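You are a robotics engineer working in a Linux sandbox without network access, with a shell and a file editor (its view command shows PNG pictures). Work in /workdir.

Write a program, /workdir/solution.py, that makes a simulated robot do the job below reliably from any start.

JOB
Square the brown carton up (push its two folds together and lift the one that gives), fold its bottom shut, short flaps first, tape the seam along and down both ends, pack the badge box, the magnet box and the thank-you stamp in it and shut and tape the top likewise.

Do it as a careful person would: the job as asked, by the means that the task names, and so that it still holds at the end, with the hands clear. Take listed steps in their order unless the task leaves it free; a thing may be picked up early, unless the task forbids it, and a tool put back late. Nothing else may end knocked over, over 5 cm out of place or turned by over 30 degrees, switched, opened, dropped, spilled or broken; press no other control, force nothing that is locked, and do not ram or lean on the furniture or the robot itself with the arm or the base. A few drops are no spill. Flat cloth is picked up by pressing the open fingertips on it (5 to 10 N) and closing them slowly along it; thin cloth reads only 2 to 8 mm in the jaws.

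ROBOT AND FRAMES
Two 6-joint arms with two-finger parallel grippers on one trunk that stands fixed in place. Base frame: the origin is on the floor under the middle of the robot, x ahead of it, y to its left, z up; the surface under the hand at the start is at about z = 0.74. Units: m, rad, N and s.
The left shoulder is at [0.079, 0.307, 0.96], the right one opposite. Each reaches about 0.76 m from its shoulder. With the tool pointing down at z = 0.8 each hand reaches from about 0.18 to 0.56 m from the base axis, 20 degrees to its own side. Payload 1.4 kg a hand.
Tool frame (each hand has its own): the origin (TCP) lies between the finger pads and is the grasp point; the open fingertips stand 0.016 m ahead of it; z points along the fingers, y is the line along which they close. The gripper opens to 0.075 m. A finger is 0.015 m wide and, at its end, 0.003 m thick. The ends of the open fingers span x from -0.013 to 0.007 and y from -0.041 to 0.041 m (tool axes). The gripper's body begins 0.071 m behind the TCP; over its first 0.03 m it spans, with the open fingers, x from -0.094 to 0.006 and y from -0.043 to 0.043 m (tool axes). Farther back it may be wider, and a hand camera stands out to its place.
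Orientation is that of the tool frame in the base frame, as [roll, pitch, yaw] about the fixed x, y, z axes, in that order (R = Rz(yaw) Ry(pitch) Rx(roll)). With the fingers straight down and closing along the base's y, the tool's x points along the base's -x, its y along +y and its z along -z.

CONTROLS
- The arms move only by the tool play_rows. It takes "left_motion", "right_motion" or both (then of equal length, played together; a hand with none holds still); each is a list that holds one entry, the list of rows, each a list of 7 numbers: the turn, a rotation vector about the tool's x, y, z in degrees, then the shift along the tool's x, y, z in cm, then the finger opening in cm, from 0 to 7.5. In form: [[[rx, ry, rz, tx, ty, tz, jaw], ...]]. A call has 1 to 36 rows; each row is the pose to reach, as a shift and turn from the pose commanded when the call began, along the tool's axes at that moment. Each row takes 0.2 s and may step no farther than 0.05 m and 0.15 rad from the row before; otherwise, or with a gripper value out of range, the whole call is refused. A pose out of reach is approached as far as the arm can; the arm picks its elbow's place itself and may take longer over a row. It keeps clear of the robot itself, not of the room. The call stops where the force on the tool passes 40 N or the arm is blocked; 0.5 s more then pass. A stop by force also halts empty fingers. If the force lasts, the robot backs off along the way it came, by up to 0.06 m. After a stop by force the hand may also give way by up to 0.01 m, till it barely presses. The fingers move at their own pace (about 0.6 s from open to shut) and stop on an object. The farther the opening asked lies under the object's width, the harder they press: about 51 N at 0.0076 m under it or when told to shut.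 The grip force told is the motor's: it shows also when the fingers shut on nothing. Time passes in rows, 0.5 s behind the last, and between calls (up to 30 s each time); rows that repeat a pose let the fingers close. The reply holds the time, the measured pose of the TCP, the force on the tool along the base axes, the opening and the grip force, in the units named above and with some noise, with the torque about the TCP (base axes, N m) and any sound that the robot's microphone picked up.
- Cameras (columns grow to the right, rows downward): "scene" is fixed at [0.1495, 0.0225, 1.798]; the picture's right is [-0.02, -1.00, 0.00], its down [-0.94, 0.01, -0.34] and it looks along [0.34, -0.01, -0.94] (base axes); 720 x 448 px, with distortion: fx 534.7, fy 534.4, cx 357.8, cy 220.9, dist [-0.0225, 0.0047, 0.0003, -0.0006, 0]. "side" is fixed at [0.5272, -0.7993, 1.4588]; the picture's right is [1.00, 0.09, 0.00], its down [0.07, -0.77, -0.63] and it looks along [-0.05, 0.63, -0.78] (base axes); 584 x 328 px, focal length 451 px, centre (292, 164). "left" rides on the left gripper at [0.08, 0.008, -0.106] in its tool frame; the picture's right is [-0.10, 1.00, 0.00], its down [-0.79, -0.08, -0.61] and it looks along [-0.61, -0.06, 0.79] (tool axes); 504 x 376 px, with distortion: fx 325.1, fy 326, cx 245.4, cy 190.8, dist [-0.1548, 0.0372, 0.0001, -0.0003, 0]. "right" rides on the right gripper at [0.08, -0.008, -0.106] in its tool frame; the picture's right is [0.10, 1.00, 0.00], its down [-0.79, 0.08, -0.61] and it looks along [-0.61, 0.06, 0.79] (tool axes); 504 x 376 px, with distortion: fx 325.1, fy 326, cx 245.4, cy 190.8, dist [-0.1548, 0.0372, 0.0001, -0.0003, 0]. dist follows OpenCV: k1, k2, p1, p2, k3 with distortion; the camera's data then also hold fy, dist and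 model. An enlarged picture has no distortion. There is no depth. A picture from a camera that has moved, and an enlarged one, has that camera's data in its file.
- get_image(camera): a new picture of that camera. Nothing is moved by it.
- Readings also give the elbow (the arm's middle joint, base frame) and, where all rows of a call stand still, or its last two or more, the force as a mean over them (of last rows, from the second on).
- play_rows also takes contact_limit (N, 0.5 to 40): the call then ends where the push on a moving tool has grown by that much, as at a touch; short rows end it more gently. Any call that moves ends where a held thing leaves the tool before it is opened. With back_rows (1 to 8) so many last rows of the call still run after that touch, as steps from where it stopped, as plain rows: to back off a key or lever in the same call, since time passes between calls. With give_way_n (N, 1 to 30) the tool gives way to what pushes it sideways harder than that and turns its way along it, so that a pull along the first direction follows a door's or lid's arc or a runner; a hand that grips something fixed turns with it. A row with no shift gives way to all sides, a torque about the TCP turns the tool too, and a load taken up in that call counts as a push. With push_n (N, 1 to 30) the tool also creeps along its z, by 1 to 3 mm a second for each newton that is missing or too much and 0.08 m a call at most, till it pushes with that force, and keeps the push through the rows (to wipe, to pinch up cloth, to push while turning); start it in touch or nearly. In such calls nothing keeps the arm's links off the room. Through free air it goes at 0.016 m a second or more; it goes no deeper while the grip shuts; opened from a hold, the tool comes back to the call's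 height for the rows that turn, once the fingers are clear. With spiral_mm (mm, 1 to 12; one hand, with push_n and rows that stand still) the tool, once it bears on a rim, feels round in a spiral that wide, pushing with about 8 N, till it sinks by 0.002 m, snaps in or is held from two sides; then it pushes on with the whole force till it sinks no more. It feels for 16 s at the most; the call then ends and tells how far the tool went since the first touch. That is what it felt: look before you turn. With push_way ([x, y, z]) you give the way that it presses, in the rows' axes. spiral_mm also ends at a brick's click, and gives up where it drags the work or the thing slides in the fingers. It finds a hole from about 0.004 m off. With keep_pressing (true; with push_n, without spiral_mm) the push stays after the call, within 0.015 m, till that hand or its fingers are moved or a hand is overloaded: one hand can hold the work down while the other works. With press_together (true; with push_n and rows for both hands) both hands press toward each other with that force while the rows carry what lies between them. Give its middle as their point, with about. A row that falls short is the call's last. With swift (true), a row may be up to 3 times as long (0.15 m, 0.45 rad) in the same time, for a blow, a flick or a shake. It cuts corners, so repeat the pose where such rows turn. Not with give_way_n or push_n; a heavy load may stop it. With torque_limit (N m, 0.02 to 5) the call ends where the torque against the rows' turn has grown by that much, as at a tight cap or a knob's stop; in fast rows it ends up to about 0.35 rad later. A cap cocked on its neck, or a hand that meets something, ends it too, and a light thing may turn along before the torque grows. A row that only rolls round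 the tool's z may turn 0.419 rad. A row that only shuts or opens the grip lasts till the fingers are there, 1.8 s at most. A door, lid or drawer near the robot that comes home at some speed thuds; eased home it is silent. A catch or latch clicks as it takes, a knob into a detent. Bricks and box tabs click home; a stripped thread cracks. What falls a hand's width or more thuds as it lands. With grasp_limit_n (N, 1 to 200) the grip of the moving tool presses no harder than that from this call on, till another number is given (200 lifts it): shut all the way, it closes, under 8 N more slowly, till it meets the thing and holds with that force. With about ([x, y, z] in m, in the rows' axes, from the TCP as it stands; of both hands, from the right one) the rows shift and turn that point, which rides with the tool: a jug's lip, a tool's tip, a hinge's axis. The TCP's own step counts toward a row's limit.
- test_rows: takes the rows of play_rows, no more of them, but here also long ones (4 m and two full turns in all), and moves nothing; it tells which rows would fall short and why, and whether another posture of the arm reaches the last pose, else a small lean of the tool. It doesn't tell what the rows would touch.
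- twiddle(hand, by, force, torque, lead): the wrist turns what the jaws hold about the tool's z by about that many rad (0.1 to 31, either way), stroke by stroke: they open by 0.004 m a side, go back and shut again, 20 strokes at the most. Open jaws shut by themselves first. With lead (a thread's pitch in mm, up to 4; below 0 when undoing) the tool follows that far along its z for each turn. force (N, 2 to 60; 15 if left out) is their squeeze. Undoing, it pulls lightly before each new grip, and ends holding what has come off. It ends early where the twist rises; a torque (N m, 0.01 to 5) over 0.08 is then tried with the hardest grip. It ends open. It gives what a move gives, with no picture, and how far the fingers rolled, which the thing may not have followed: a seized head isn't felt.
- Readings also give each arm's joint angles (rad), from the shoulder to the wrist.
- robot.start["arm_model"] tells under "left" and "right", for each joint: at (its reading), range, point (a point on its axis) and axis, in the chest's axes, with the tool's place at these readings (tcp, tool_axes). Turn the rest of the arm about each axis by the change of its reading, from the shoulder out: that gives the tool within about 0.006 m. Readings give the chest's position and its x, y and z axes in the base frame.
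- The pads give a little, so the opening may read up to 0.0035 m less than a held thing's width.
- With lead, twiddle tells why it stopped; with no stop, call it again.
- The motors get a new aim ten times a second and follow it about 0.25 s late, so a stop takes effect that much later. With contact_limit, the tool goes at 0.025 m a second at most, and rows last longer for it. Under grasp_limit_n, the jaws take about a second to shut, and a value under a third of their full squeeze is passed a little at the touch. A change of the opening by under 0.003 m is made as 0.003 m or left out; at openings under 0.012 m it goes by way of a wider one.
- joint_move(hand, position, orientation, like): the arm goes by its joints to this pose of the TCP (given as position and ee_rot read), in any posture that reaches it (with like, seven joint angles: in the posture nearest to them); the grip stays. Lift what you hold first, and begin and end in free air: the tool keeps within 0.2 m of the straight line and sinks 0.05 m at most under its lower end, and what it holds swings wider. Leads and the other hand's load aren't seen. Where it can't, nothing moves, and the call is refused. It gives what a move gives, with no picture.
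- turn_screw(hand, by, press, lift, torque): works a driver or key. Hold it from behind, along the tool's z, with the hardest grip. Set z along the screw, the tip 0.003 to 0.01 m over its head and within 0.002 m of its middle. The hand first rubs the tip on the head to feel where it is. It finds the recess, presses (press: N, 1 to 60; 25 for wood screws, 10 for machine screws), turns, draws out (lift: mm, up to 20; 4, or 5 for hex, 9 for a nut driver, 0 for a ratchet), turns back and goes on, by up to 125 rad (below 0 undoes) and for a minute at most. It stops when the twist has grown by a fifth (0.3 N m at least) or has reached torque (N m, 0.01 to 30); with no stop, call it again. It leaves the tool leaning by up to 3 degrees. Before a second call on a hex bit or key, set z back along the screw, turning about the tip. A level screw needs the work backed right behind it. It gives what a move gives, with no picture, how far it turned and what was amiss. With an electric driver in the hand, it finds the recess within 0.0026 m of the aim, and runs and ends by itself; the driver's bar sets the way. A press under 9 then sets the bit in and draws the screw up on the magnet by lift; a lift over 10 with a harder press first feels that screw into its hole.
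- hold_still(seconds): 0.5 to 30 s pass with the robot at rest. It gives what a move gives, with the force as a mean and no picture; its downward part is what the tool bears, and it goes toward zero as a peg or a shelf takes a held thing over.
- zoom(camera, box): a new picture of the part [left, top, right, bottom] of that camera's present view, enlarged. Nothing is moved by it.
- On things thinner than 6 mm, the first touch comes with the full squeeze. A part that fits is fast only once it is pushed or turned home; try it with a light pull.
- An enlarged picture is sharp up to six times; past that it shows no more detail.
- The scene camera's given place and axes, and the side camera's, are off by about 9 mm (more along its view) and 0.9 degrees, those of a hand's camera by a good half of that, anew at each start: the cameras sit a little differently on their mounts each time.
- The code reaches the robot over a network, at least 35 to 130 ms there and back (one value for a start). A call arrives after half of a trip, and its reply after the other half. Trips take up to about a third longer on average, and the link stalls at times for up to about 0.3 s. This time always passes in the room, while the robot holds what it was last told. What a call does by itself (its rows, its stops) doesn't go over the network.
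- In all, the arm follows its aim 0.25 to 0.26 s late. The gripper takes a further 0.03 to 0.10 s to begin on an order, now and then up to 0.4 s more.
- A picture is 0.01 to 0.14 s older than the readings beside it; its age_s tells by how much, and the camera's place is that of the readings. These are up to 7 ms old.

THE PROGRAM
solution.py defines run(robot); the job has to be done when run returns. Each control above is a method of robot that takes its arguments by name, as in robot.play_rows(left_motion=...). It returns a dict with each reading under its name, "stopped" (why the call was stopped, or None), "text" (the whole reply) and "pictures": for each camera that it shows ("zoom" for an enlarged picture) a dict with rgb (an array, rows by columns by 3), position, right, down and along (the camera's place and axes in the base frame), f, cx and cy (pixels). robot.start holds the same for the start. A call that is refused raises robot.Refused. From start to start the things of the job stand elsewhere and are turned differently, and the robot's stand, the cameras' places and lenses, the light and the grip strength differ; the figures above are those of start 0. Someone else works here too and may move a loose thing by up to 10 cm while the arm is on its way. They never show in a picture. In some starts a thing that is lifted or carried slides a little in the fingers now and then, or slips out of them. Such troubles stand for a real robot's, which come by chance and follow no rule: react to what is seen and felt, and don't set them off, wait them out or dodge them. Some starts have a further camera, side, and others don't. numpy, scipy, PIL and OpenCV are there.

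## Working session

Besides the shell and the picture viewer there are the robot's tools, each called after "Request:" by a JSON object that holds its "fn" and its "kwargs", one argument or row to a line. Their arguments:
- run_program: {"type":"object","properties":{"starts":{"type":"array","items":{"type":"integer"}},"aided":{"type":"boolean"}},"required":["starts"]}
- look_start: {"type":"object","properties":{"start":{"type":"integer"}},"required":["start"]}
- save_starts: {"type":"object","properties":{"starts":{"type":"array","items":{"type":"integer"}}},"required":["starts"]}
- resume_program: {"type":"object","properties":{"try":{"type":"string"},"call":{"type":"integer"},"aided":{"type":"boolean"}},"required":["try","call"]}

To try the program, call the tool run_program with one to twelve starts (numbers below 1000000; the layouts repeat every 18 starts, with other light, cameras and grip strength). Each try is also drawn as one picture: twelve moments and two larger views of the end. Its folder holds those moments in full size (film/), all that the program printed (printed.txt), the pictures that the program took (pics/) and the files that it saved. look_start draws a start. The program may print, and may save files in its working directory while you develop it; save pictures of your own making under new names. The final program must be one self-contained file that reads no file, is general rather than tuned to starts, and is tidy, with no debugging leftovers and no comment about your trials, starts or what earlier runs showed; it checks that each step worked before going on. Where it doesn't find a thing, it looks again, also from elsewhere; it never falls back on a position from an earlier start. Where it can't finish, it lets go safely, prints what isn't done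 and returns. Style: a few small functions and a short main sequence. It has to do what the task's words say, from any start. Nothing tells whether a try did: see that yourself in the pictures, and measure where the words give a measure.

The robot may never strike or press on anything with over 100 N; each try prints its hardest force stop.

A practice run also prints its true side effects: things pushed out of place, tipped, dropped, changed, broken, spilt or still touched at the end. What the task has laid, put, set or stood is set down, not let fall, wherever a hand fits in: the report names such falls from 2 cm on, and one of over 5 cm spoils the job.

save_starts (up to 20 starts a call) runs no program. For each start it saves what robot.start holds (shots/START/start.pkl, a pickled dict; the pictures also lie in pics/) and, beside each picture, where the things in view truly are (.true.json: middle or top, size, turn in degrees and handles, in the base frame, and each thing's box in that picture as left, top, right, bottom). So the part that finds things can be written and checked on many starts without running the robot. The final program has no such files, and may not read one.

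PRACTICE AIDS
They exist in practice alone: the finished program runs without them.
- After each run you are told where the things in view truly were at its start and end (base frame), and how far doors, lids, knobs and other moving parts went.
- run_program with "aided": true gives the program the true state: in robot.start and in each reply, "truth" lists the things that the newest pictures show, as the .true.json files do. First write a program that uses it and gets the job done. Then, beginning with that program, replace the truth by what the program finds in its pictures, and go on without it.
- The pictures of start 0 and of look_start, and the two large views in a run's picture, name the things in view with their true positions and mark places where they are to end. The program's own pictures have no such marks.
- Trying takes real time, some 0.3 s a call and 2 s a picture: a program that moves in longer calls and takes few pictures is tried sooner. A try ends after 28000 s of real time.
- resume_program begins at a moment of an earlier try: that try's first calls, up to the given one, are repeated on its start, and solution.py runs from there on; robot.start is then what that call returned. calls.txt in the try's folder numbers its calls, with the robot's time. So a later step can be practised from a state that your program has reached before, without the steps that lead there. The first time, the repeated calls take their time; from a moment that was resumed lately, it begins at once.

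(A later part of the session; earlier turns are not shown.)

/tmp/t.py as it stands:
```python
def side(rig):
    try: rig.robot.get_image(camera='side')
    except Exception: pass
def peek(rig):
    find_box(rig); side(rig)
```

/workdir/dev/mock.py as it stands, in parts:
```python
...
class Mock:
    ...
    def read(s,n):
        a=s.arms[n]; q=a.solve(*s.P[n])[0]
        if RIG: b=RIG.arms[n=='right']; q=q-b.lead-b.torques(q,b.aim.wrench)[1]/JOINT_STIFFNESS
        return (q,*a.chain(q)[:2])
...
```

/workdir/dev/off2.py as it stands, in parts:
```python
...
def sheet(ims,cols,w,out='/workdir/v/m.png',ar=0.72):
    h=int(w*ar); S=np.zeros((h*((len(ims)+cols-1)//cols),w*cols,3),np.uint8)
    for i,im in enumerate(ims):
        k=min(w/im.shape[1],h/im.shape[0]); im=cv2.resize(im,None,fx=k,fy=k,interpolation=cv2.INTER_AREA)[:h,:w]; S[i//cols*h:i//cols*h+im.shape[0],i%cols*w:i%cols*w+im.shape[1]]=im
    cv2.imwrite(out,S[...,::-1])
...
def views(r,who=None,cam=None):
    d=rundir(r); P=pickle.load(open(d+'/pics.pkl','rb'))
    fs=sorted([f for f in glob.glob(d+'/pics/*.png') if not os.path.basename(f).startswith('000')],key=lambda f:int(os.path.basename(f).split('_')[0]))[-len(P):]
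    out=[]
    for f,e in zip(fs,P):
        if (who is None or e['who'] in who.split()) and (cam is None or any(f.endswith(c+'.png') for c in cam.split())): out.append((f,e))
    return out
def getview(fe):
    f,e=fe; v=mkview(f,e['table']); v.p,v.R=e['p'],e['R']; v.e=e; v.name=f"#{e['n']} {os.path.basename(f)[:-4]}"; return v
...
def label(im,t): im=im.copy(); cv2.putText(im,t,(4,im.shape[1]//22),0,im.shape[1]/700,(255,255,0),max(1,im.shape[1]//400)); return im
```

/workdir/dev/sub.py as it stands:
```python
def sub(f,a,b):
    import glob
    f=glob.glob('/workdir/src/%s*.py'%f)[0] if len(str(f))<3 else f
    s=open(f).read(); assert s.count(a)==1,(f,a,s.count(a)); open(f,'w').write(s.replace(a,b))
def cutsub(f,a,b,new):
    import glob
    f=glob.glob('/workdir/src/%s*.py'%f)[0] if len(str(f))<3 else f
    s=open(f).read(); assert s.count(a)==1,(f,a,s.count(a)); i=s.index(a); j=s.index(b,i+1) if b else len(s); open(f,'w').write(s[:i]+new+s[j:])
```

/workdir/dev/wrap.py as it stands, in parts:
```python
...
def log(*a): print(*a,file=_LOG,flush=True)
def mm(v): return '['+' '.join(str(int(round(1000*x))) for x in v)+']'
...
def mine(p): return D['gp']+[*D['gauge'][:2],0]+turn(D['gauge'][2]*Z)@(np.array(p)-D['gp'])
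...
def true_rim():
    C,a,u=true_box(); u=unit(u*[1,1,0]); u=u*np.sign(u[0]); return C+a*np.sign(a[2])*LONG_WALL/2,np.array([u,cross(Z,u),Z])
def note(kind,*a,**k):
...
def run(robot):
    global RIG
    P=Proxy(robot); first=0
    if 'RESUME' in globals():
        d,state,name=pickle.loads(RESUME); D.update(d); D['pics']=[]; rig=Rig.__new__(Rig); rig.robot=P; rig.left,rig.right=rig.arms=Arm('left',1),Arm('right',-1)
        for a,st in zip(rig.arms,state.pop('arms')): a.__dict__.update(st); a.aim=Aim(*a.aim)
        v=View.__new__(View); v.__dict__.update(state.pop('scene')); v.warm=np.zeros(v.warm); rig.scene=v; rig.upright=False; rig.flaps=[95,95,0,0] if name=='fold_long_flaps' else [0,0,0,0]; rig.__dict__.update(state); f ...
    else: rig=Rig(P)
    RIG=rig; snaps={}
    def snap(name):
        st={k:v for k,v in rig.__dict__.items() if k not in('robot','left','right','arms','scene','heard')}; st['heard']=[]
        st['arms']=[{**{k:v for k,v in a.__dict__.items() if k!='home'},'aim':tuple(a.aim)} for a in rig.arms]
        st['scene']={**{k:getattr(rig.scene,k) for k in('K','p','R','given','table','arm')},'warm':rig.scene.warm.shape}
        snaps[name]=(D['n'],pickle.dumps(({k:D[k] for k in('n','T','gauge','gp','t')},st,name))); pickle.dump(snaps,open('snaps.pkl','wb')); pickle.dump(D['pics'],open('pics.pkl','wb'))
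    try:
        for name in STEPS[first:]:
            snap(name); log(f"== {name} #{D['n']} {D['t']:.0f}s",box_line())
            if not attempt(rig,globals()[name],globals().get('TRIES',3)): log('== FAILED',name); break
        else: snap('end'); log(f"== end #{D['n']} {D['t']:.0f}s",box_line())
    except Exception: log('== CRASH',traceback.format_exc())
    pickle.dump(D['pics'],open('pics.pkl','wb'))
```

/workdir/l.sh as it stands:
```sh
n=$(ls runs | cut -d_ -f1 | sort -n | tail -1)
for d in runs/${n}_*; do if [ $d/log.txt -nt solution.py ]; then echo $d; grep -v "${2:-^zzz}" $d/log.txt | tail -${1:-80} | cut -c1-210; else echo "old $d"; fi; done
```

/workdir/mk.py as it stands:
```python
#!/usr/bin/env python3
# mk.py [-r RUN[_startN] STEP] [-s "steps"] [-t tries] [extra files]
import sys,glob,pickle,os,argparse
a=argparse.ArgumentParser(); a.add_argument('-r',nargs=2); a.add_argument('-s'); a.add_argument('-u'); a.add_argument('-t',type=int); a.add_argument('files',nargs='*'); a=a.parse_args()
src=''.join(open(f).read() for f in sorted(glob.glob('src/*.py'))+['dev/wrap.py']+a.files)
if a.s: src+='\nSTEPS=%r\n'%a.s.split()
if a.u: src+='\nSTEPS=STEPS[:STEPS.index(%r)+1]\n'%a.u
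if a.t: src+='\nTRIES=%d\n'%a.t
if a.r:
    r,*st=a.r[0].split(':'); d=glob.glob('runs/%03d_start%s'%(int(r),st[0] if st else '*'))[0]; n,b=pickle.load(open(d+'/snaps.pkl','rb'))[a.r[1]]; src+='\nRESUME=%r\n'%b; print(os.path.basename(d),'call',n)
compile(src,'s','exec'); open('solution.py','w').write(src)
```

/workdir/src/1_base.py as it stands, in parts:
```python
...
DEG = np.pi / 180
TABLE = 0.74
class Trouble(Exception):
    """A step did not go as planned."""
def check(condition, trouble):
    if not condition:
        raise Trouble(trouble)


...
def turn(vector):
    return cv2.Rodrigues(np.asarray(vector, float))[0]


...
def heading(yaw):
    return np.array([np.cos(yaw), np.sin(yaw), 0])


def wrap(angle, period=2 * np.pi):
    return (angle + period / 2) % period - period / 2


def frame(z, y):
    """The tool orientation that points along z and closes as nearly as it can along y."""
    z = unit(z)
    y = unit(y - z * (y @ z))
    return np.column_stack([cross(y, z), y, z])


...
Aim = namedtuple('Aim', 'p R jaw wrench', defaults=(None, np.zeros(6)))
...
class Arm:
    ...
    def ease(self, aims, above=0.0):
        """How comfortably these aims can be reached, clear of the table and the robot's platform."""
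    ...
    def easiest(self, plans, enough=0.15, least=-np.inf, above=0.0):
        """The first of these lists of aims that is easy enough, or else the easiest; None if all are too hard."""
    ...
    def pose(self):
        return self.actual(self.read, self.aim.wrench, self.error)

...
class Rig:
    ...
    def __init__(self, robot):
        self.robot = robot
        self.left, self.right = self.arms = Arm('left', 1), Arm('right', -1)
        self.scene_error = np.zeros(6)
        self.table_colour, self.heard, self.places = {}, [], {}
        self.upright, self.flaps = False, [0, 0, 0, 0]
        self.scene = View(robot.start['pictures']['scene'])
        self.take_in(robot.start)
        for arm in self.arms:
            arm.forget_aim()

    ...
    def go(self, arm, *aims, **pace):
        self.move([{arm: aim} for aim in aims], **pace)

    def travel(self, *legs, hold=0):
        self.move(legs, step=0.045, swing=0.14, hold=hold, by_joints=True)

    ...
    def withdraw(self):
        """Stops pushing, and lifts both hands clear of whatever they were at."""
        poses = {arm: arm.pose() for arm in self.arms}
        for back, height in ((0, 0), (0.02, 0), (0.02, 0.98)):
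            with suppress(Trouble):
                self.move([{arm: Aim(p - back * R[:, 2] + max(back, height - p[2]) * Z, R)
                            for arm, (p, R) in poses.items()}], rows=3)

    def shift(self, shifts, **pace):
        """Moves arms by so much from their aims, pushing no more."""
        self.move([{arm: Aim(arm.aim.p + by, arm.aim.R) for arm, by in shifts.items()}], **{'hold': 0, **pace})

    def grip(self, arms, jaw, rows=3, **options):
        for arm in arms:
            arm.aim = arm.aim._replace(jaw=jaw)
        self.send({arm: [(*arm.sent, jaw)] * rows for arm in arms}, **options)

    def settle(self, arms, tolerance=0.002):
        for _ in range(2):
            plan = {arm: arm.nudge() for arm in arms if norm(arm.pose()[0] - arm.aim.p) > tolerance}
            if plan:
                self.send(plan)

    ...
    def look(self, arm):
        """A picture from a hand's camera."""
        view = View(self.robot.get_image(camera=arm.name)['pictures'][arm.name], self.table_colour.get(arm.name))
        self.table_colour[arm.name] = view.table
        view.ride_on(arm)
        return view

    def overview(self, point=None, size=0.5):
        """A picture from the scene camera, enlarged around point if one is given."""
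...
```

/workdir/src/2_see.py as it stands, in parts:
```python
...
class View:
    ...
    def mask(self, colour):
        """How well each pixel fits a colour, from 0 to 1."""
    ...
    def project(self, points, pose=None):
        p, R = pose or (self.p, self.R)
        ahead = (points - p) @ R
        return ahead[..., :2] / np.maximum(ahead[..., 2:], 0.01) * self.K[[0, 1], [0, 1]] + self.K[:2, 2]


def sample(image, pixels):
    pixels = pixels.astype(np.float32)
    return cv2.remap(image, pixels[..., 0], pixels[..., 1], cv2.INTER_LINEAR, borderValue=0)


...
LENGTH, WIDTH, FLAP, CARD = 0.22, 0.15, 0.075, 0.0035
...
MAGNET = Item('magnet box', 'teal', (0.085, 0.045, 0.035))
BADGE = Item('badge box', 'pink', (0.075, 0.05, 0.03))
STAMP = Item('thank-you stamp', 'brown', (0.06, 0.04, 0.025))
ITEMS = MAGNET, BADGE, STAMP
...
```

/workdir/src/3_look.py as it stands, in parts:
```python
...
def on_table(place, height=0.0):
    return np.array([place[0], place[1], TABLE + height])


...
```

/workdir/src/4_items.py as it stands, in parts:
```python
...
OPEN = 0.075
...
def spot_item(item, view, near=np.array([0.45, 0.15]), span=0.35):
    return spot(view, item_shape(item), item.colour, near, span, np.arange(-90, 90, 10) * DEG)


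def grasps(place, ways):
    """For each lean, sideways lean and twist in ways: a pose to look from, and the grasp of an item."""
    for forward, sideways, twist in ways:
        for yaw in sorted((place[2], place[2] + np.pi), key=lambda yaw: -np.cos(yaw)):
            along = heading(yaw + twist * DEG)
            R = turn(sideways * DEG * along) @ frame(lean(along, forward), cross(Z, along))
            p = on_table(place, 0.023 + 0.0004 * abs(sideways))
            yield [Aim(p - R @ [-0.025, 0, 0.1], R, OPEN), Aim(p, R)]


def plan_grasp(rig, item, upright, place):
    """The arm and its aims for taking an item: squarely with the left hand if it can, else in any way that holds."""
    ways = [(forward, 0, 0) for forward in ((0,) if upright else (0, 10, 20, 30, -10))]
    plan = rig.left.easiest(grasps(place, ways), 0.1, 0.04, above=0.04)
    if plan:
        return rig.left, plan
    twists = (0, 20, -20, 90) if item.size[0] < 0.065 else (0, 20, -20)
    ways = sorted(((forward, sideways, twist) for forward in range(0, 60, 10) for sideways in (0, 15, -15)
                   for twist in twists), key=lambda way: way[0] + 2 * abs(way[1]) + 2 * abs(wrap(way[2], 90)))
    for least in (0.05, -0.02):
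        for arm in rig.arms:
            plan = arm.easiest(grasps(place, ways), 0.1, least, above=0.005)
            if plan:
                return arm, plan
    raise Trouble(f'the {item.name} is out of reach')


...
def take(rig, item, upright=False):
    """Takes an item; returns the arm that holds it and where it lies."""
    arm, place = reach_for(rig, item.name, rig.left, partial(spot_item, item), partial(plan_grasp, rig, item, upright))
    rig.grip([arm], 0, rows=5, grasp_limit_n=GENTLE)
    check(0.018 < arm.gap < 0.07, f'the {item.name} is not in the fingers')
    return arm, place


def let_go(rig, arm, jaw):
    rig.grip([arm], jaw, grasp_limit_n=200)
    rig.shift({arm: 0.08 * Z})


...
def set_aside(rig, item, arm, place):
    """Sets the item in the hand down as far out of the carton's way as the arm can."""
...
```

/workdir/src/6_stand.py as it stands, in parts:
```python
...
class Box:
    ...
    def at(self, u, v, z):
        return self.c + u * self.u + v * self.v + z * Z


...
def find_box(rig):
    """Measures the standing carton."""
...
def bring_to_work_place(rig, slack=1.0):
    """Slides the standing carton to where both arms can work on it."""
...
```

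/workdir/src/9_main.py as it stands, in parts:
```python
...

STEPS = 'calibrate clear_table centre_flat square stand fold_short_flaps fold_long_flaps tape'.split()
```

```bash
cd /workdir && python3 - <<'E'
exec(open('dev/sub.py').read())
sub(4,"np.arange(-90, 90, 10) * DEG)","np.arange(-90, 90, 10) * DEG, least=1.3)")
sub(4,"def grasps(place, ways):","def grasps(item, place, ways):")
sub(4,"p = on_table(place, 0.023 + 0.0004 * abs(sideways))","p = on_table(place, max(0.023 + 0.0004 * abs(sideways), item.size[2] - 0.005))")
sub(4,"rig.left.easiest(grasps(place, ways)","rig.left.easiest(grasps(item, place, ways)")
sub(4,"arm.easiest(grasps(place, ways)","arm.easiest(grasps(item, place, ways)")
open('src/8_u_pack.py','w').write('''

# ---- packing

Slot = namedtuple('Slot', 'item v level lean')
SLOTS = Slot(BADGE, 0.025, 0, 0), Slot(MAGNET, -0.035, 0, 7), Slot(STAMP, 0.023, BADGE.size[2], 0)
FLOOR = TABLE + 2 * CARD + 0.001


def take_upright(rig, item):
    """Takes an item from straight above with the left hand, after laying it within that hand's reach if need be."""
    for _ in range(3):
        arm, place = take(rig, item, upright=True)
        if arm is rig.left and arm.aim.R[2, 2] < -0.999 and abs(arm.aim.R[:, 0] @ heading(place[2])) > 0.99:
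            return place
        set_aside(rig, item, arm, place)
    raise Trouble(f'the {item.name} cannot be taken from above')


def way_in(box, slot, height):
    """The aims that lower the hand to a slot. It only just fits in the carton, lengthwise."""
    levels = 0.975, 0.89, 0.835, FLOOR + slot.level + height
    return [Aim(box.at(0.006, share * slot.v, z - box.c[2]), turn(-(slot.lean + more) * DEG * box.u) @ frame(-Z, box.v))
            for z, share, more in zip(levels, (0.5, 0.8, 1, 1), (16, 6, 0, 0))]


def seen_inside(rig, box, item):
    view = rig.overview(box.c, 0.4)
    u, v = np.meshgrid(np.arange(-0.105, 0.105, 0.002), np.arange(-0.072, 0.072, 0.002))
    area = sample(view.mask(item.colour), view.project(box.at(u[..., None], v[..., None], -0.065))).sum() * 0.002 ** 2
    note('inside', item.name, round(area / item.size[0] / item.size[1], 2))  #dev
    return area > 0.15 * item.size[0] * item.size[1]


def put_in(rig, slot):
    arm, item = rig.left, slot.item
    place = take_upright(rig, item)
    held = arm.aim
    try:
        rig.shift({arm: 0.09 * Z})
        way = way_in(find_box(rig), slot, held.p[2] - TABLE)
        check(arm.ease(way) > -0.15, 'the carton is out of reach')
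        rig.travel({arm: way[0]}, hold=1)
        rig.go(arm, *way[1:3], step=0.015)
        rig.settle([arm])
        rig.go(arm, way[3], step=0.008)
        note('in', rig.look(arm) and item.name)  #dev
        check(arm.gap > 0.018, f'the {item.name} slipped from the fingers')
        check(arm.pose()[0][2] < way[3].p[2] + 0.02, f'the {item.name} does not go down into the carton')
    except Trouble:
        rig.withdraw()
        if arm.gap > 0.018:
            rig.travel({arm: Aim(held.p + 0.09 * Z, held.R)})
            rig.go(arm, Aim(held.p + 0.002 * Z, held.R), step=0.012)
            let_go(rig, arm, OPEN)
            rig.places[item.name] = place
        raise
    rig.grip([arm], item.size[1] + 0.008, grasp_limit_n=200)
    rig.packed.append(item)
    rig.go(arm, *way[2::-1], step=0.02, hold=0)


def pack(rig):
    """Sets the two boxes side by side in the carton, and the stamp on top."""
    for slot in SLOTS:
        box = bring_to_work_place(rig)
        if slot.item is not STAMP and seen_inside(rig, box, slot.item):
            rig.packed.append(slot.item)
        if slot.item not in rig.packed:
            put_in(rig, slot)
''')
sub(1,"self.upright, self.flaps = False, [0, 0, 0, 0]","self.upright, self.flaps, self.packed = False, [0, 0, 0, 0], []")
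sub('dev/wrap.py',"rig.upright=False;","rig.upright=False; rig.packed=[];")
sub(9,"fold_long_flaps tape'","fold_long_flaps tape turn_over pack'")
E
cat > /tmp/x.py <<'E'
def items(rig):
    b=find_box(rig); seen_inside(rig,b,BADGE); seen_inside(rig,b,MAGNET)
    for it in ITEMS:
        t=D['T'][it.name]; C,A=true_rim(); log(it.name,mm(A@(mine(t['centre'])-C)),t['yaw'],t['tilt'])
E
./mk.py -r 86 end -s "pack items" -t 1 /tmp/t.py /tmp/x.py
```

```text
086_start5 call 295
```

Request:
{"fn": "resume_program", "kwargs": {
  "try": "086_start5",
  "call": 295,
  "aided": true
}}

```text
start 5: the program ran to its end; ended at 584 s after 47 calls; force stops 0; side effects: none; picture: runs/087_start5/film.png
truly, at the start (base frame, m): badge box middle [0.568, 0.063, 0.755], turned -179.0 degrees; brown carton inside top [0.39, -0.209, 0.818], turned -117.0 degrees; magnet box middle [0.428, 0.013, 0.757], turned 23.0 degrees; thank-you stamp middle [0.595, -0.097, 0.752], turned -149.0 degrees; brown carton back wall middle [0.362, -0.363, 0.751], turned to 178.0 degrees (shut 90.0, open 0.0); brown carton back bottom flap middle [0.283, -0.323, 0.751], turned to 0.0 degrees (shut 90.0, open 0.0); brown carton right wall middle [0.346, -0.395, 0.744], turned to 2.0 degrees (shut 90.0, open 0.0); brown carton right bottom flap middle [0.27, -0.356, 0.744], turned to -0.0 degrees (shut 90.0, open 0.0); brown carton back top flap middle [0.441, -0.403, 0.751], turned to 0.0 degrees (shut 90.0, open 0.0); brown carton right top flap middle [0.421, -0.433, 0.744], turned to -0.0 degrees (shut 90.0, open 0.0); brown carton front bottom flap middle [0.35, -0.189, 0.742], turned to 0.0 degrees (shut 90.0, open 0.0); brown carton left wall middle [0.446, -0.198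, 0.748], turned to 2.0 degrees (shut 90.0, open 0.0); brown carton left bottom flap middle [0.37, -0.16, 0.748], turned to 0.0 degrees (shut 90.0, open 0.0); brown carton front top flap middle [0.509, -0.27, 0.742], turned to 0.0 degrees (shut 90.0, open 0.0); brown carton left top flap middle [0.521, -0.237, 0.748], turned to 0.0 degrees (shut 90.0, open 0.0); teal tape gun middle [0.556, -0.662, 0.769], turned 19.0 degrees
truly, at the end (base frame, m): brown carton middle [0.367, 0.027, 0.792], turned 19.0 degrees; badge box middle [0.388, -0.012, 0.761], turned -151.0 degrees; brown carton inside top [0.392, -0.046, 0.748], turned 19.0 degrees; magnet box middle [0.413, -0.072, 0.763], turned 20.0 degrees; thank-you stamp middle [0.394, -0.023, 0.788], turned -161.0 degrees; brown carton front top flap middle [0.367, 0.027, 0.881], turned to 0.3 degrees (shut 90.0, open 0.0); brown carton back top flap middle [0.424, -0.116, 0.881], turned to -0.2 degrees (shut 90.0, open 0.0); brown carton right top flap middle [0.501, -0.008, 0.877], turned to 0.1 degrees (shut 90.0, open 0.0); brown carton left top flap middle [0.29, -0.082, 0.877], turned to 0.0 degrees (shut 90.0, open 0.0); brown carton back wall middle [0.424, -0.116, 0.792], turned to 92.5 degrees (shut 90.0, open 0.0); brown carton right wall middle [0.501, -0.008, 0.792], turned to 87.5 degrees (shut 90.0, open 0.0); brown carton left wall middle [0.29, -0.082, 0.792], turned to 87.5 degrees (shut 90.0, open 0.0); brown carton front bottom flap middle [0.38, -0.009, 0.742], turned to 90.3 degrees (shut 90.0, open 0.0); brown carton back bottom flap middle [0.411, -0.08, 0.742], turned to 90.3 degrees (shut 90.0, open 0.0); brown carton left bottom flap middle [0.325, -0.068, 0.747], turned to 91.6 degrees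 (shut 90.0, open 0.0); brown carton right bottom flap middle [0.465, -0.022, 0.746], turned to 90.0 degrees (shut 90.0, open 0.0)
truly, parts that move: brown carton back wall turns from 90 (shut) to 0 (open) degrees: 178 at the start, 92.5 to 178 on the way, 92.5 at the end; brown carton back bottom flap turns from 90 (shut) to 0 (open) degrees: 0 at the start, 0 to 90.4 on the way, 90.3 at the end; brown carton right wall turns from 90 (shut) to 0 (open) degrees: 2 at the start, 2 to 87.5 on the way, 87.5 at the end; brown carton right bottom flap turns from 90 (shut) to 0 (open) degrees: -0 at the start, -0 to 94.5 on the way, 90 at the end; brown carton back top flap turns from 90 (shut) to 0 (open) degrees: 0 at the start, -0.2 to 1.6 on the way, -0.2 at the end; brown carton right top flap turns from 90 (shut) to 0 (open) degrees: -0 at the start, -0 to 0.1 on the way, 0.1 at the end; brown carton front bottom flap turns from 90 (shut) to 0 (open) degrees: 0 at the start, 0 to 90.4 on the way, 90.3 at the end; brown carton left wall turns from 90 (shut) to 0 (open) degrees: 2 at the start, 2 to 87.5 on the way, 87.5 at the end
```

```bash
cd /workdir && ./l.sh 90 "pic\|back_off\|withdraw\| rest\|reach_for\|  box" | sed 's/ W8.*T/ T/'
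```

```text
runs/087_start5
== pack #295 495s C[388 -39 792] el90 az19 T0/0/1/1
  inside badge box 0.0
  item badge box [403 324] err [-1 2] 0
#301 505s take |l[399 323 746] e[-4 -1 -3]1d F[1 1 5] g49 C[388 -39 792] el90 az19 T0/0/1/1
#302 506s put_in |l[408 323 837] e[6 -1 -2]1d F[-1 0 -1] g49 C[388 -39 792] el90 az19 T0/0/1/1
#305 512s put_in |l[387 -34 959] e[-4 -3 -1]1d F[-3 3 -2] g49 C[388 -39 792] el90 az19 T0/0/1/1
#306 515s put_in |l[384 -14 818] e[-1 1 -1]0d F[-3 3 -1] g49 C[388 -39 792] el90 az19 T0/0/1/1
#307 518s put_in |l[385 -15 758] e[0 0 1]0d F[0 0 0] g49 C[388 -39 792] el90 az19 T0/0/0/1
  in badge box
#309 519s put_in |l[385 -15 756] e[0 0 -1]0d F[1 -1 1] g58 C[387 -37 792] el90 az19 T0/0/0/1
#310 522s put_in |l[391 -32 956] e[0 -1 -4]1d F[-1 -1 -2] g58 C[387 -36 792] el90 az19 T0/0/0/1
  inside magnet box 0.0
  item magnet box [298 324] err [-1 1] -1
#317 534s take |l[293 324 751] e[-5 0 -3]1d F[1 0 5] g44 C[387 -36 792] el90 az19 T0/0/0/1
#318 536s put_in |l[305 324 843] e[6 1 -1]2d F[0 0 -3] g44 C[387 -36 792] el90 az19 T0/0/0/1
#321 542s put_in |l[398 -58 956] e[-2 0 -5]1d F[-3 2 -3] g44 C[387 -36 792] el90 az19 T0/0/0/1
#322 545s put_in |l[403 -68 818] e[-2 3 -2]1d F[-4 4 -1] g44 C[387 -37 792] el90 az19 T0/0/0/0
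#323 546s put_in |l[405 -70 819] e[0 1 0]0d F[-4 5 -2] g44 C[388 -37 792] el90 az19 T0/0/0/0
#324 549s put_in |l[402 -68 759] e[-2 3 -3]1d F[0 0 0] g44 C[388 -37 792] el90 az19 T0/0/0/0
  in magnet box
#326 550s put_in |l[402 -69 758] e[-2 2 -4]1d F[2 0 1] g53 C[389 -41 792] el90 az19 T0/0/0/0
#327 553s put_in |l[400 -60 953] e[0 -1 -7]1d F[2 -2 1] g53 C[390 -44 792] el90 az19 T0/0/0/0
  item thank-you stamp [504 322] err [1 1] 0
#333 566s take |l[500 322 745] e[-3 0 -2]0d F[-2 0 1] g40 C[390 -44 792] el90 az19 T0/0/0/0
#334 568s put_in |l[507 323 833] e[4 1 -4]1d F[0 0 -1] g40 C[390 -44 792] el90 az19 T0/0/0/0
#337 575s put_in |l[391 -42 960] e[-2 -4 0]1d F[-4 2 -2] g40 C[390 -44 792] el90 az19 T0/0/0/0
#338 578s put_in |l[387 -21 819] e[-1 1 0]0d F[-3 3 -1] g40 C[390 -44 792] el90 az19 T0/0/0/0
#339 580s put_in |l[387 -22 786] e[-1 0 1]0d F[0 0 1] g40 C[390 -44 792] el90 az19 T0/0/0/0
  in thank-you stamp
#341 581s put_in |l[387 -22 786] e[-1 0 1]0d F[1 0 2] g48 C[390 -44 792] el90 az19 T0/0/0/0
#342 584s put_in |l[392 -39 954] e[-1 -2 -5]1d F[0 0 -1] g48 C[390 -44 792] el90 az19 T0/0/0/0
== CRASH Traceback (most recent call last):
  File "solution.py", line 1558, in run
    snap(name); log(f"== {name} #{D['n']} {D['t']:.0f}s",box_line())
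    ~~~~^^^^^^
  File "solution.py", line 1555, in snap
                        ~~~~~~~~~~~~^^^^^^^^^^^^^^^^^^^^^^^^^^^^^^^^^^^^^^^^^^^^^^^^^^^^^^^
```

```bash
cd /workdir && sed -i 's/rig.packed.append(item)/rig.packed.append(item.name)/; s/rig.packed.append(slot.item)/rig.packed.append(slot.item.name)/; s/if slot.item not in rig.packed/if slot.item.name not in rig.packed/' src/8_u_pack.py && cat > /tmp/b.py <<'E'
exec(open('dev/off2.py').read())
ims=[label(getview(fe).rgb,getview(fe).name) for fe in views(87,'put_in seen_inside')][1:]
ims.append(cv2.imread(sorted(glob.glob('runs/087*/film/*.png'))[-1])[...,::-1])
sheet(ims,5,330,ar=0.8)
E
python3 /tmp/b.py
```

```text
(no output)
```

View /workdir/v/m.png

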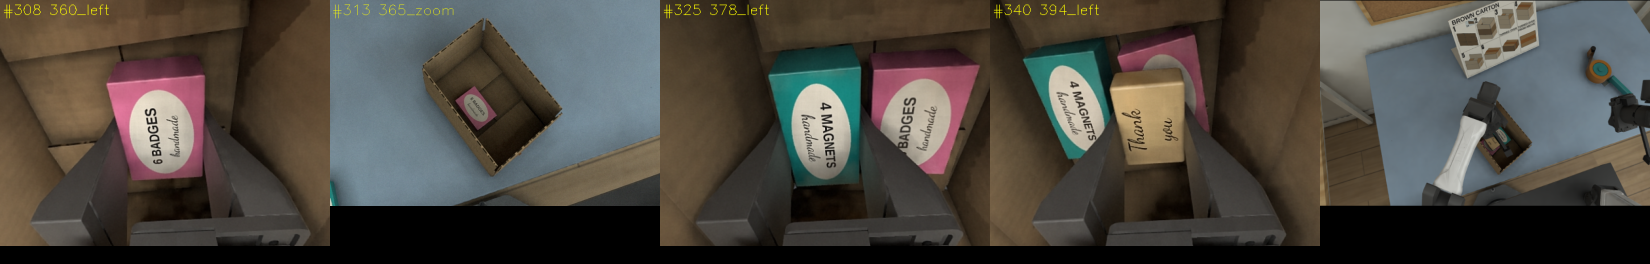

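```bash
cd /workdir && ls && ls src dev && wc -l src/* && cat mk.py && cat dev/wrap.py
```

```text
b.sh
dev
l.sh
m.py
mk.py
pics
r.py
runs
shots
solution.py
src
start0
tl.sh
v
dev:
aid.py
base.py
clear.py
e1.py
e10.py
e11.py
e12.py
e13.py
e14.py
e15.py
e16.py
e17.py
e18.py
e19.py
e2.py
e20.py
e21.py
e22.py
e23.py
e24.py
e25.py
e26.py
e27.py
e3.py
e4.py
e5.py
e6.py
e7.py
e8.py
e9.py
fake.py
gun.py
lay.pkl
mock.py
mock_script.py
off.py
off2.py
rect.py
rig.py
see.py
sub.py
t2.py
t3.py
t_cal.py
t_cal2.py
t_gun.py
t_kin.py
t_stiff.py
wrap.py

src:
1_base.py
2_see.py
3_look.py
4_items.py
5_square.py
6_stand.py
7_fold.py
8_tape.py
8_turn.py
8_u_pack.py
9_main.py
  360 src/1_base.py
  214 src/2_see.py
  129 src/3_look.py
  103 src/4_items.py
  101 src/5_square.py
  122 src/6_stand.py
   67 src/7_fold.py
  221 src/8_tape.py
   54 src/8_turn.py
   70 src/8_u_pack.py
   26 src/9_main.py
 1467 total
#!/usr/bin/env python3
# mk.py [-r RUN[_startN] STEP] [-s "steps"] [-t tries] [extra files]
import sys,glob,pickle,os,argparse
a=argparse.ArgumentParser(); a.add_argument('-r',nargs=2); a.add_argument('-s'); a.add_argument('-u'); a.add_argument('-t',type=int); a.add_argument('files',nargs='*'); a=a.parse_args()
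src=''.join(open(f).read() for f in sorted(glob.glob('src/*.py'))+['dev/wrap.py']+a.files)
if a.s: src+='\nSTEPS=%r\n'%a.s.split()
if a.u: src+='\nSTEPS=STEPS[:STEPS.index(%r)+1]\n'%a.u
if a.t: src+='\nTRIES=%d\n'%a.t
if a.r:
    r,*st=a.r[0].split(':'); d=glob.glob('runs/%03d_start%s'%(int(r),st[0] if st else '*'))[0]; n,b=pickle.load(open(d+'/snaps.pkl','rb'))[a.r[1]]; src+='\nRESUME=%r\n'%b; print(os.path.basename(d),'call',n)
compile(src,'s','exec'); open('solution.py','w').write(src)

import pickle,inspect,traceback,sys
np.set_printoptions(precision=3,suppress=True,linewidth=220)
_LOG=open('log.txt','w'); D=dict(n=0,T={},gauge=np.zeros(3),gp=np.zeros(3),pics=[],notes=[],t=0); RIG=None
def log(*a): print(*a,file=_LOG,flush=True)
def mm(v): return '['+' '.join(str(int(round(1000*x))) for x in v)+']'
def ii(v): return '['+' '.join(str(int(round(x))) for x in v)+']'
def mine(p): return D['gp']+[*D['gauge'][:2],0]+turn(D['gauge'][2]*Z)@(np.array(p)-D['gp'])
def true_flat(T):
    P=[];Q=[]
    for k,q in(('c',(-0.075,0)),('c back wall',(0.075,0)),('c back top flap',(0.075,0.0888)),('c back bottom flap',(0.075,-0.0888)),('c front top flap',(-0.075,0.0888)),('c front bottom flap',(-0.075,-0.0888))):
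        if k in T: P.append(T[k]['centre'][:2]); Q.append((q[1],-q[0]))
    P=np.array(P);Q=np.array(Q); zp=(P-P.mean(0))@[1,1j]; zq=(Q-Q.mean(0))@[1,1j]; yaw=np.angle((zp*zq.conj()).sum())
    return np.array((*(P.mean(0)-turn(yaw*Z)[:2,:2]@Q.mean(0)),yaw))
def true_box(T=None):
    T=T or D['T']; H2=np.array(T['c right wall']['pivot']); H4=np.array(T['c left wall']['pivot']); a=-unit(T['c left wall']['axis']); u=unit(next(T[k]['axis'] for k in('c front top flap','c back top flap','c front bottom flap','c back bottom flap','zz') if k in T or k=='zz')); G=turn(D['gauge'][2]*Z)
    return mine((H2+H4)/2),G@a,G@u
def box_line():
    T=D['T']
    try:
        C,a,u=true_box(); f=lambda e:'/'.join(str(int(round(T[f'c {w} {e} flap']['now']))) if f'c {w} {e} flap' in T else '?' for w in('left','right','front','back'))
        return f"C{mm(C)} el{np.degrees(np.arcsin(a[2])):.0f} az{wrap(np.arctan2(u[1],u[0]),np.pi)/DEG:.0f} W{T['c left wall']['now']:.0f} B{f('bottom')} T{f('top')}"
    except KeyError: return ''
class Proxy:
    def __init__(s,robot): s.r=robot; s.Refused=robot.Refused; s.start=robot.start; s.see(robot.start)
    def see(s,r):
        D['fresh']={t['name'].replace('brown carton','c').strip():t for t in r.get('truth',[])}; D['T'].update(D['fresh']); D['t']=r.get('time',D['t'])
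    def __getattr__(s,name):
        def call(**k):
            r=getattr(s.r,name)(**k); D['n']+=1; s.see(r); D['r']=r
            who=[f.function for f in inspect.stack(0)[1:9] if f.function not in('send','move','go','travel','grip','shift','swing','settle','look','overview','attempt','f','run','<lambda>','<module>')]; D['who']=who[0] if who else ''
            if name in('get_image','zoom'): log(f"#{D['n']} pic {k['camera']} {D['who']}")
            else: D['pending']=name
            return r
        return call
_take=Rig.take_in
def take_in(s,r):
    _take(s,r)
    if D.pop('pending',None) and s.left.aim:
        t=f"#{D['n']} {D['t']:.0f}s {D['who']}"
        for a in s.arms:
            if norm(a.aim.p-a.home.p)>0.01:
                p,R=a.pose(); t+=f" |{a.name[0]}{mm(a.point())} e{mm(p-a.aim.p)}{norm(turn_of(R.T@a.aim.R))/DEG:.0f}d F{ii(r[a.name+'_ft_force'])} g{a.gap*1000:.0f}"
        log(t,box_line(),*[f'{k}:{v}' for k,v in r.items() if k=='heard' or k=='stopped' and v or 'reach' in k or 'leant' in k])
Rig.take_in=take_in
def _wrap_view(fn):
    def f(s,*a,**k):
        v=fn(s,*a,**k); D['pics'].append(dict(n=D['n'],p=v.p,R=v.R,table=v.table,T=dict(D['T']),fresh=list(D['fresh']),who=D['who'],arms=[x.pose() for x in s.arms],gauge=(D['gauge'],D['gp']))); return v
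    return f
Rig.look=_wrap_view(Rig.look); Rig.overview=_wrap_view(Rig.overview)
def gun_true(gun):
    from scipy.optimize import least_squares
    G=D['T']['teal tape gun']; c=np.array(G['centre']); Gz=turn(D['gauge'][2]*Z); R0=Gz.T@gun.arm.pose()[1]@gun.R
    def res(w):
        R=turn(w)@R0; return np.r_[(R@[-0.0935,-0.017,0]-np.array(G['handles'][0])+c)/0.0005,wrap(np.arctan2(R[1,0],R[0,0])/DEG-G['yaw'],180)/0.3,(np.arccos(R[2,2])/DEG-G['tilt'])/0.3,w/0.3]
    return mine(c),Gz@turn(least_squares(res,np.zeros(3)).x)@R0
def true_rim():
    C,a,u=true_box(); u=unit(u*[1,1,0]); u=u*np.sign(u[0]); return C+a*np.sign(a[2])*LONG_WALL/2,np.array([u,cross(Z,u),Z])
def note(kind,*a,**k):
    T=D['T']
    try:
        if not T: log('  '+kind,*[x for x in a if not isinstance(x,Fit)])
        elif kind=='cal':
            F=a[0]; log('  cal seen %.2f matched %.2f'%(F.seen,F.matched),'z',np.round(F.x[9:]/np.r_[ARM_DOUBT,ARM_DOUBT],1).tolist().__repr__().replace(', ',' '))
            tf=true_flat(T); D['gauge']=F.x[:3]-tf; D['gp']=np.r_[tf[:2],0]; log('  gauge',np.round(D['gauge']*[1000,1000,1/DEG],1))
        elif kind=='item' and a[1] is not None: t=T[a[0].replace('tape','teal tape')]; log('  item',a[0],mm(a[1][:2]),'err',mm(a[1][:2]-mine(t['centre'])[:2]),round(wrap((a[1][2]-D['gauge'][2])/DEG-t['yaw'],180)))
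        elif kind=='flat': tf=true_flat(T); log('  flat',np.round(a[0]*[1000,1000,1/DEG],1),'err',mm(a[0][:2]-mine([*tf[:2],0])[:2]),round(wrap(a[0][2]-D['gauge'][2]-tf[2])/DEG,1))
        elif kind=='lying': log('  lying',np.round(a[0]*[1000,1000,1/DEG,1/DEG],1),round(a[1],2),a[2],'true',box_line())
        elif kind=='gun':
            gun,box=a[:2]; c,R=gun_true(gun); p,Rt=gun.arm.pose(); Rg=Rt@gun.R; C,A=true_rim(); P=c+R@ROLLER
            log('  gun',*a[2:],'in hand',mm(Rg.T@(c+R@GUN_GRIP[0]-p-Rt@gun.p-Rg@GUN_GRIP[0])),np.round(turn_of(Rg.T@R)/DEG,1),'roller true',mm(A@(P-C)),'read',mm(np.array([box.u,box.v,Z])@(gun.roller()-box.c)),'al',round(np.arcsin(-R[2,0])/DEG))
        elif kind=='box': log('  box',mm(a[0][:2]),ii(a[0][2:]/DEG),round(a[1],2),round(a[2],2),'true',box_line())
        else: log('  '+kind,*a)
    except KeyError: log('  '+kind,*a)
def run(robot):
    global RIG
    P=Proxy(robot); first=0
    if 'RESUME' in globals():
        d,state,name=pickle.loads(RESUME); D.update(d); D['pics']=[]; rig=Rig.__new__(Rig); rig.robot=P; rig.left,rig.right=rig.arms=Arm('left',1),Arm('right',-1)
        for a,st in zip(rig.arms,state.pop('arms')): a.__dict__.update(st); a.aim=Aim(*a.aim)
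        v=View.__new__(View); v.__dict__.update(state.pop('scene')); v.warm=np.zeros(v.warm); rig.scene=v; rig.upright=False; rig.packed=[]; rig.flaps=[95,95,0,0] if name=='fold_long_flaps' else [0,0,0,0]; rig.__dict__.update(state); first=STEPS.index(name) if name in STEPS else 0
    else: rig=Rig(P)
    RIG=rig; snaps={}
    def snap(name):
        st={k:v for k,v in rig.__dict__.items() if k not in('robot','left','right','arms','scene','heard')}; st['heard']=[]
        st['arms']=[{**{k:v for k,v in a.__dict__.items() if k!='home'},'aim':tuple(a.aim)} for a in rig.arms]
        st['scene']={**{k:getattr(rig.scene,k) for k in('K','p','R','given','table','arm')},'warm':rig.scene.warm.shape}
        snaps[name]=(D['n'],pickle.dumps(({k:D[k] for k in('n','T','gauge','gp','t')},st,name))); pickle.dump(snaps,open('snaps.pkl','wb')); pickle.dump(D['pics'],open('pics.pkl','wb'))
    try:
        for name in STEPS[first:]:
            snap(name); log(f"== {name} #{D['n']} {D['t']:.0f}s",box_line())
            if not attempt(rig,globals()[name],globals().get('TRIES',3)): log('== FAILED',name); break
        else: snap('end'); log(f"== end #{D['n']} {D['t']:.0f}s",box_line())
    except Exception: log('== CRASH',traceback.format_exc())
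    pickle.dump(D['pics'],open('pics.pkl','wb'))
```

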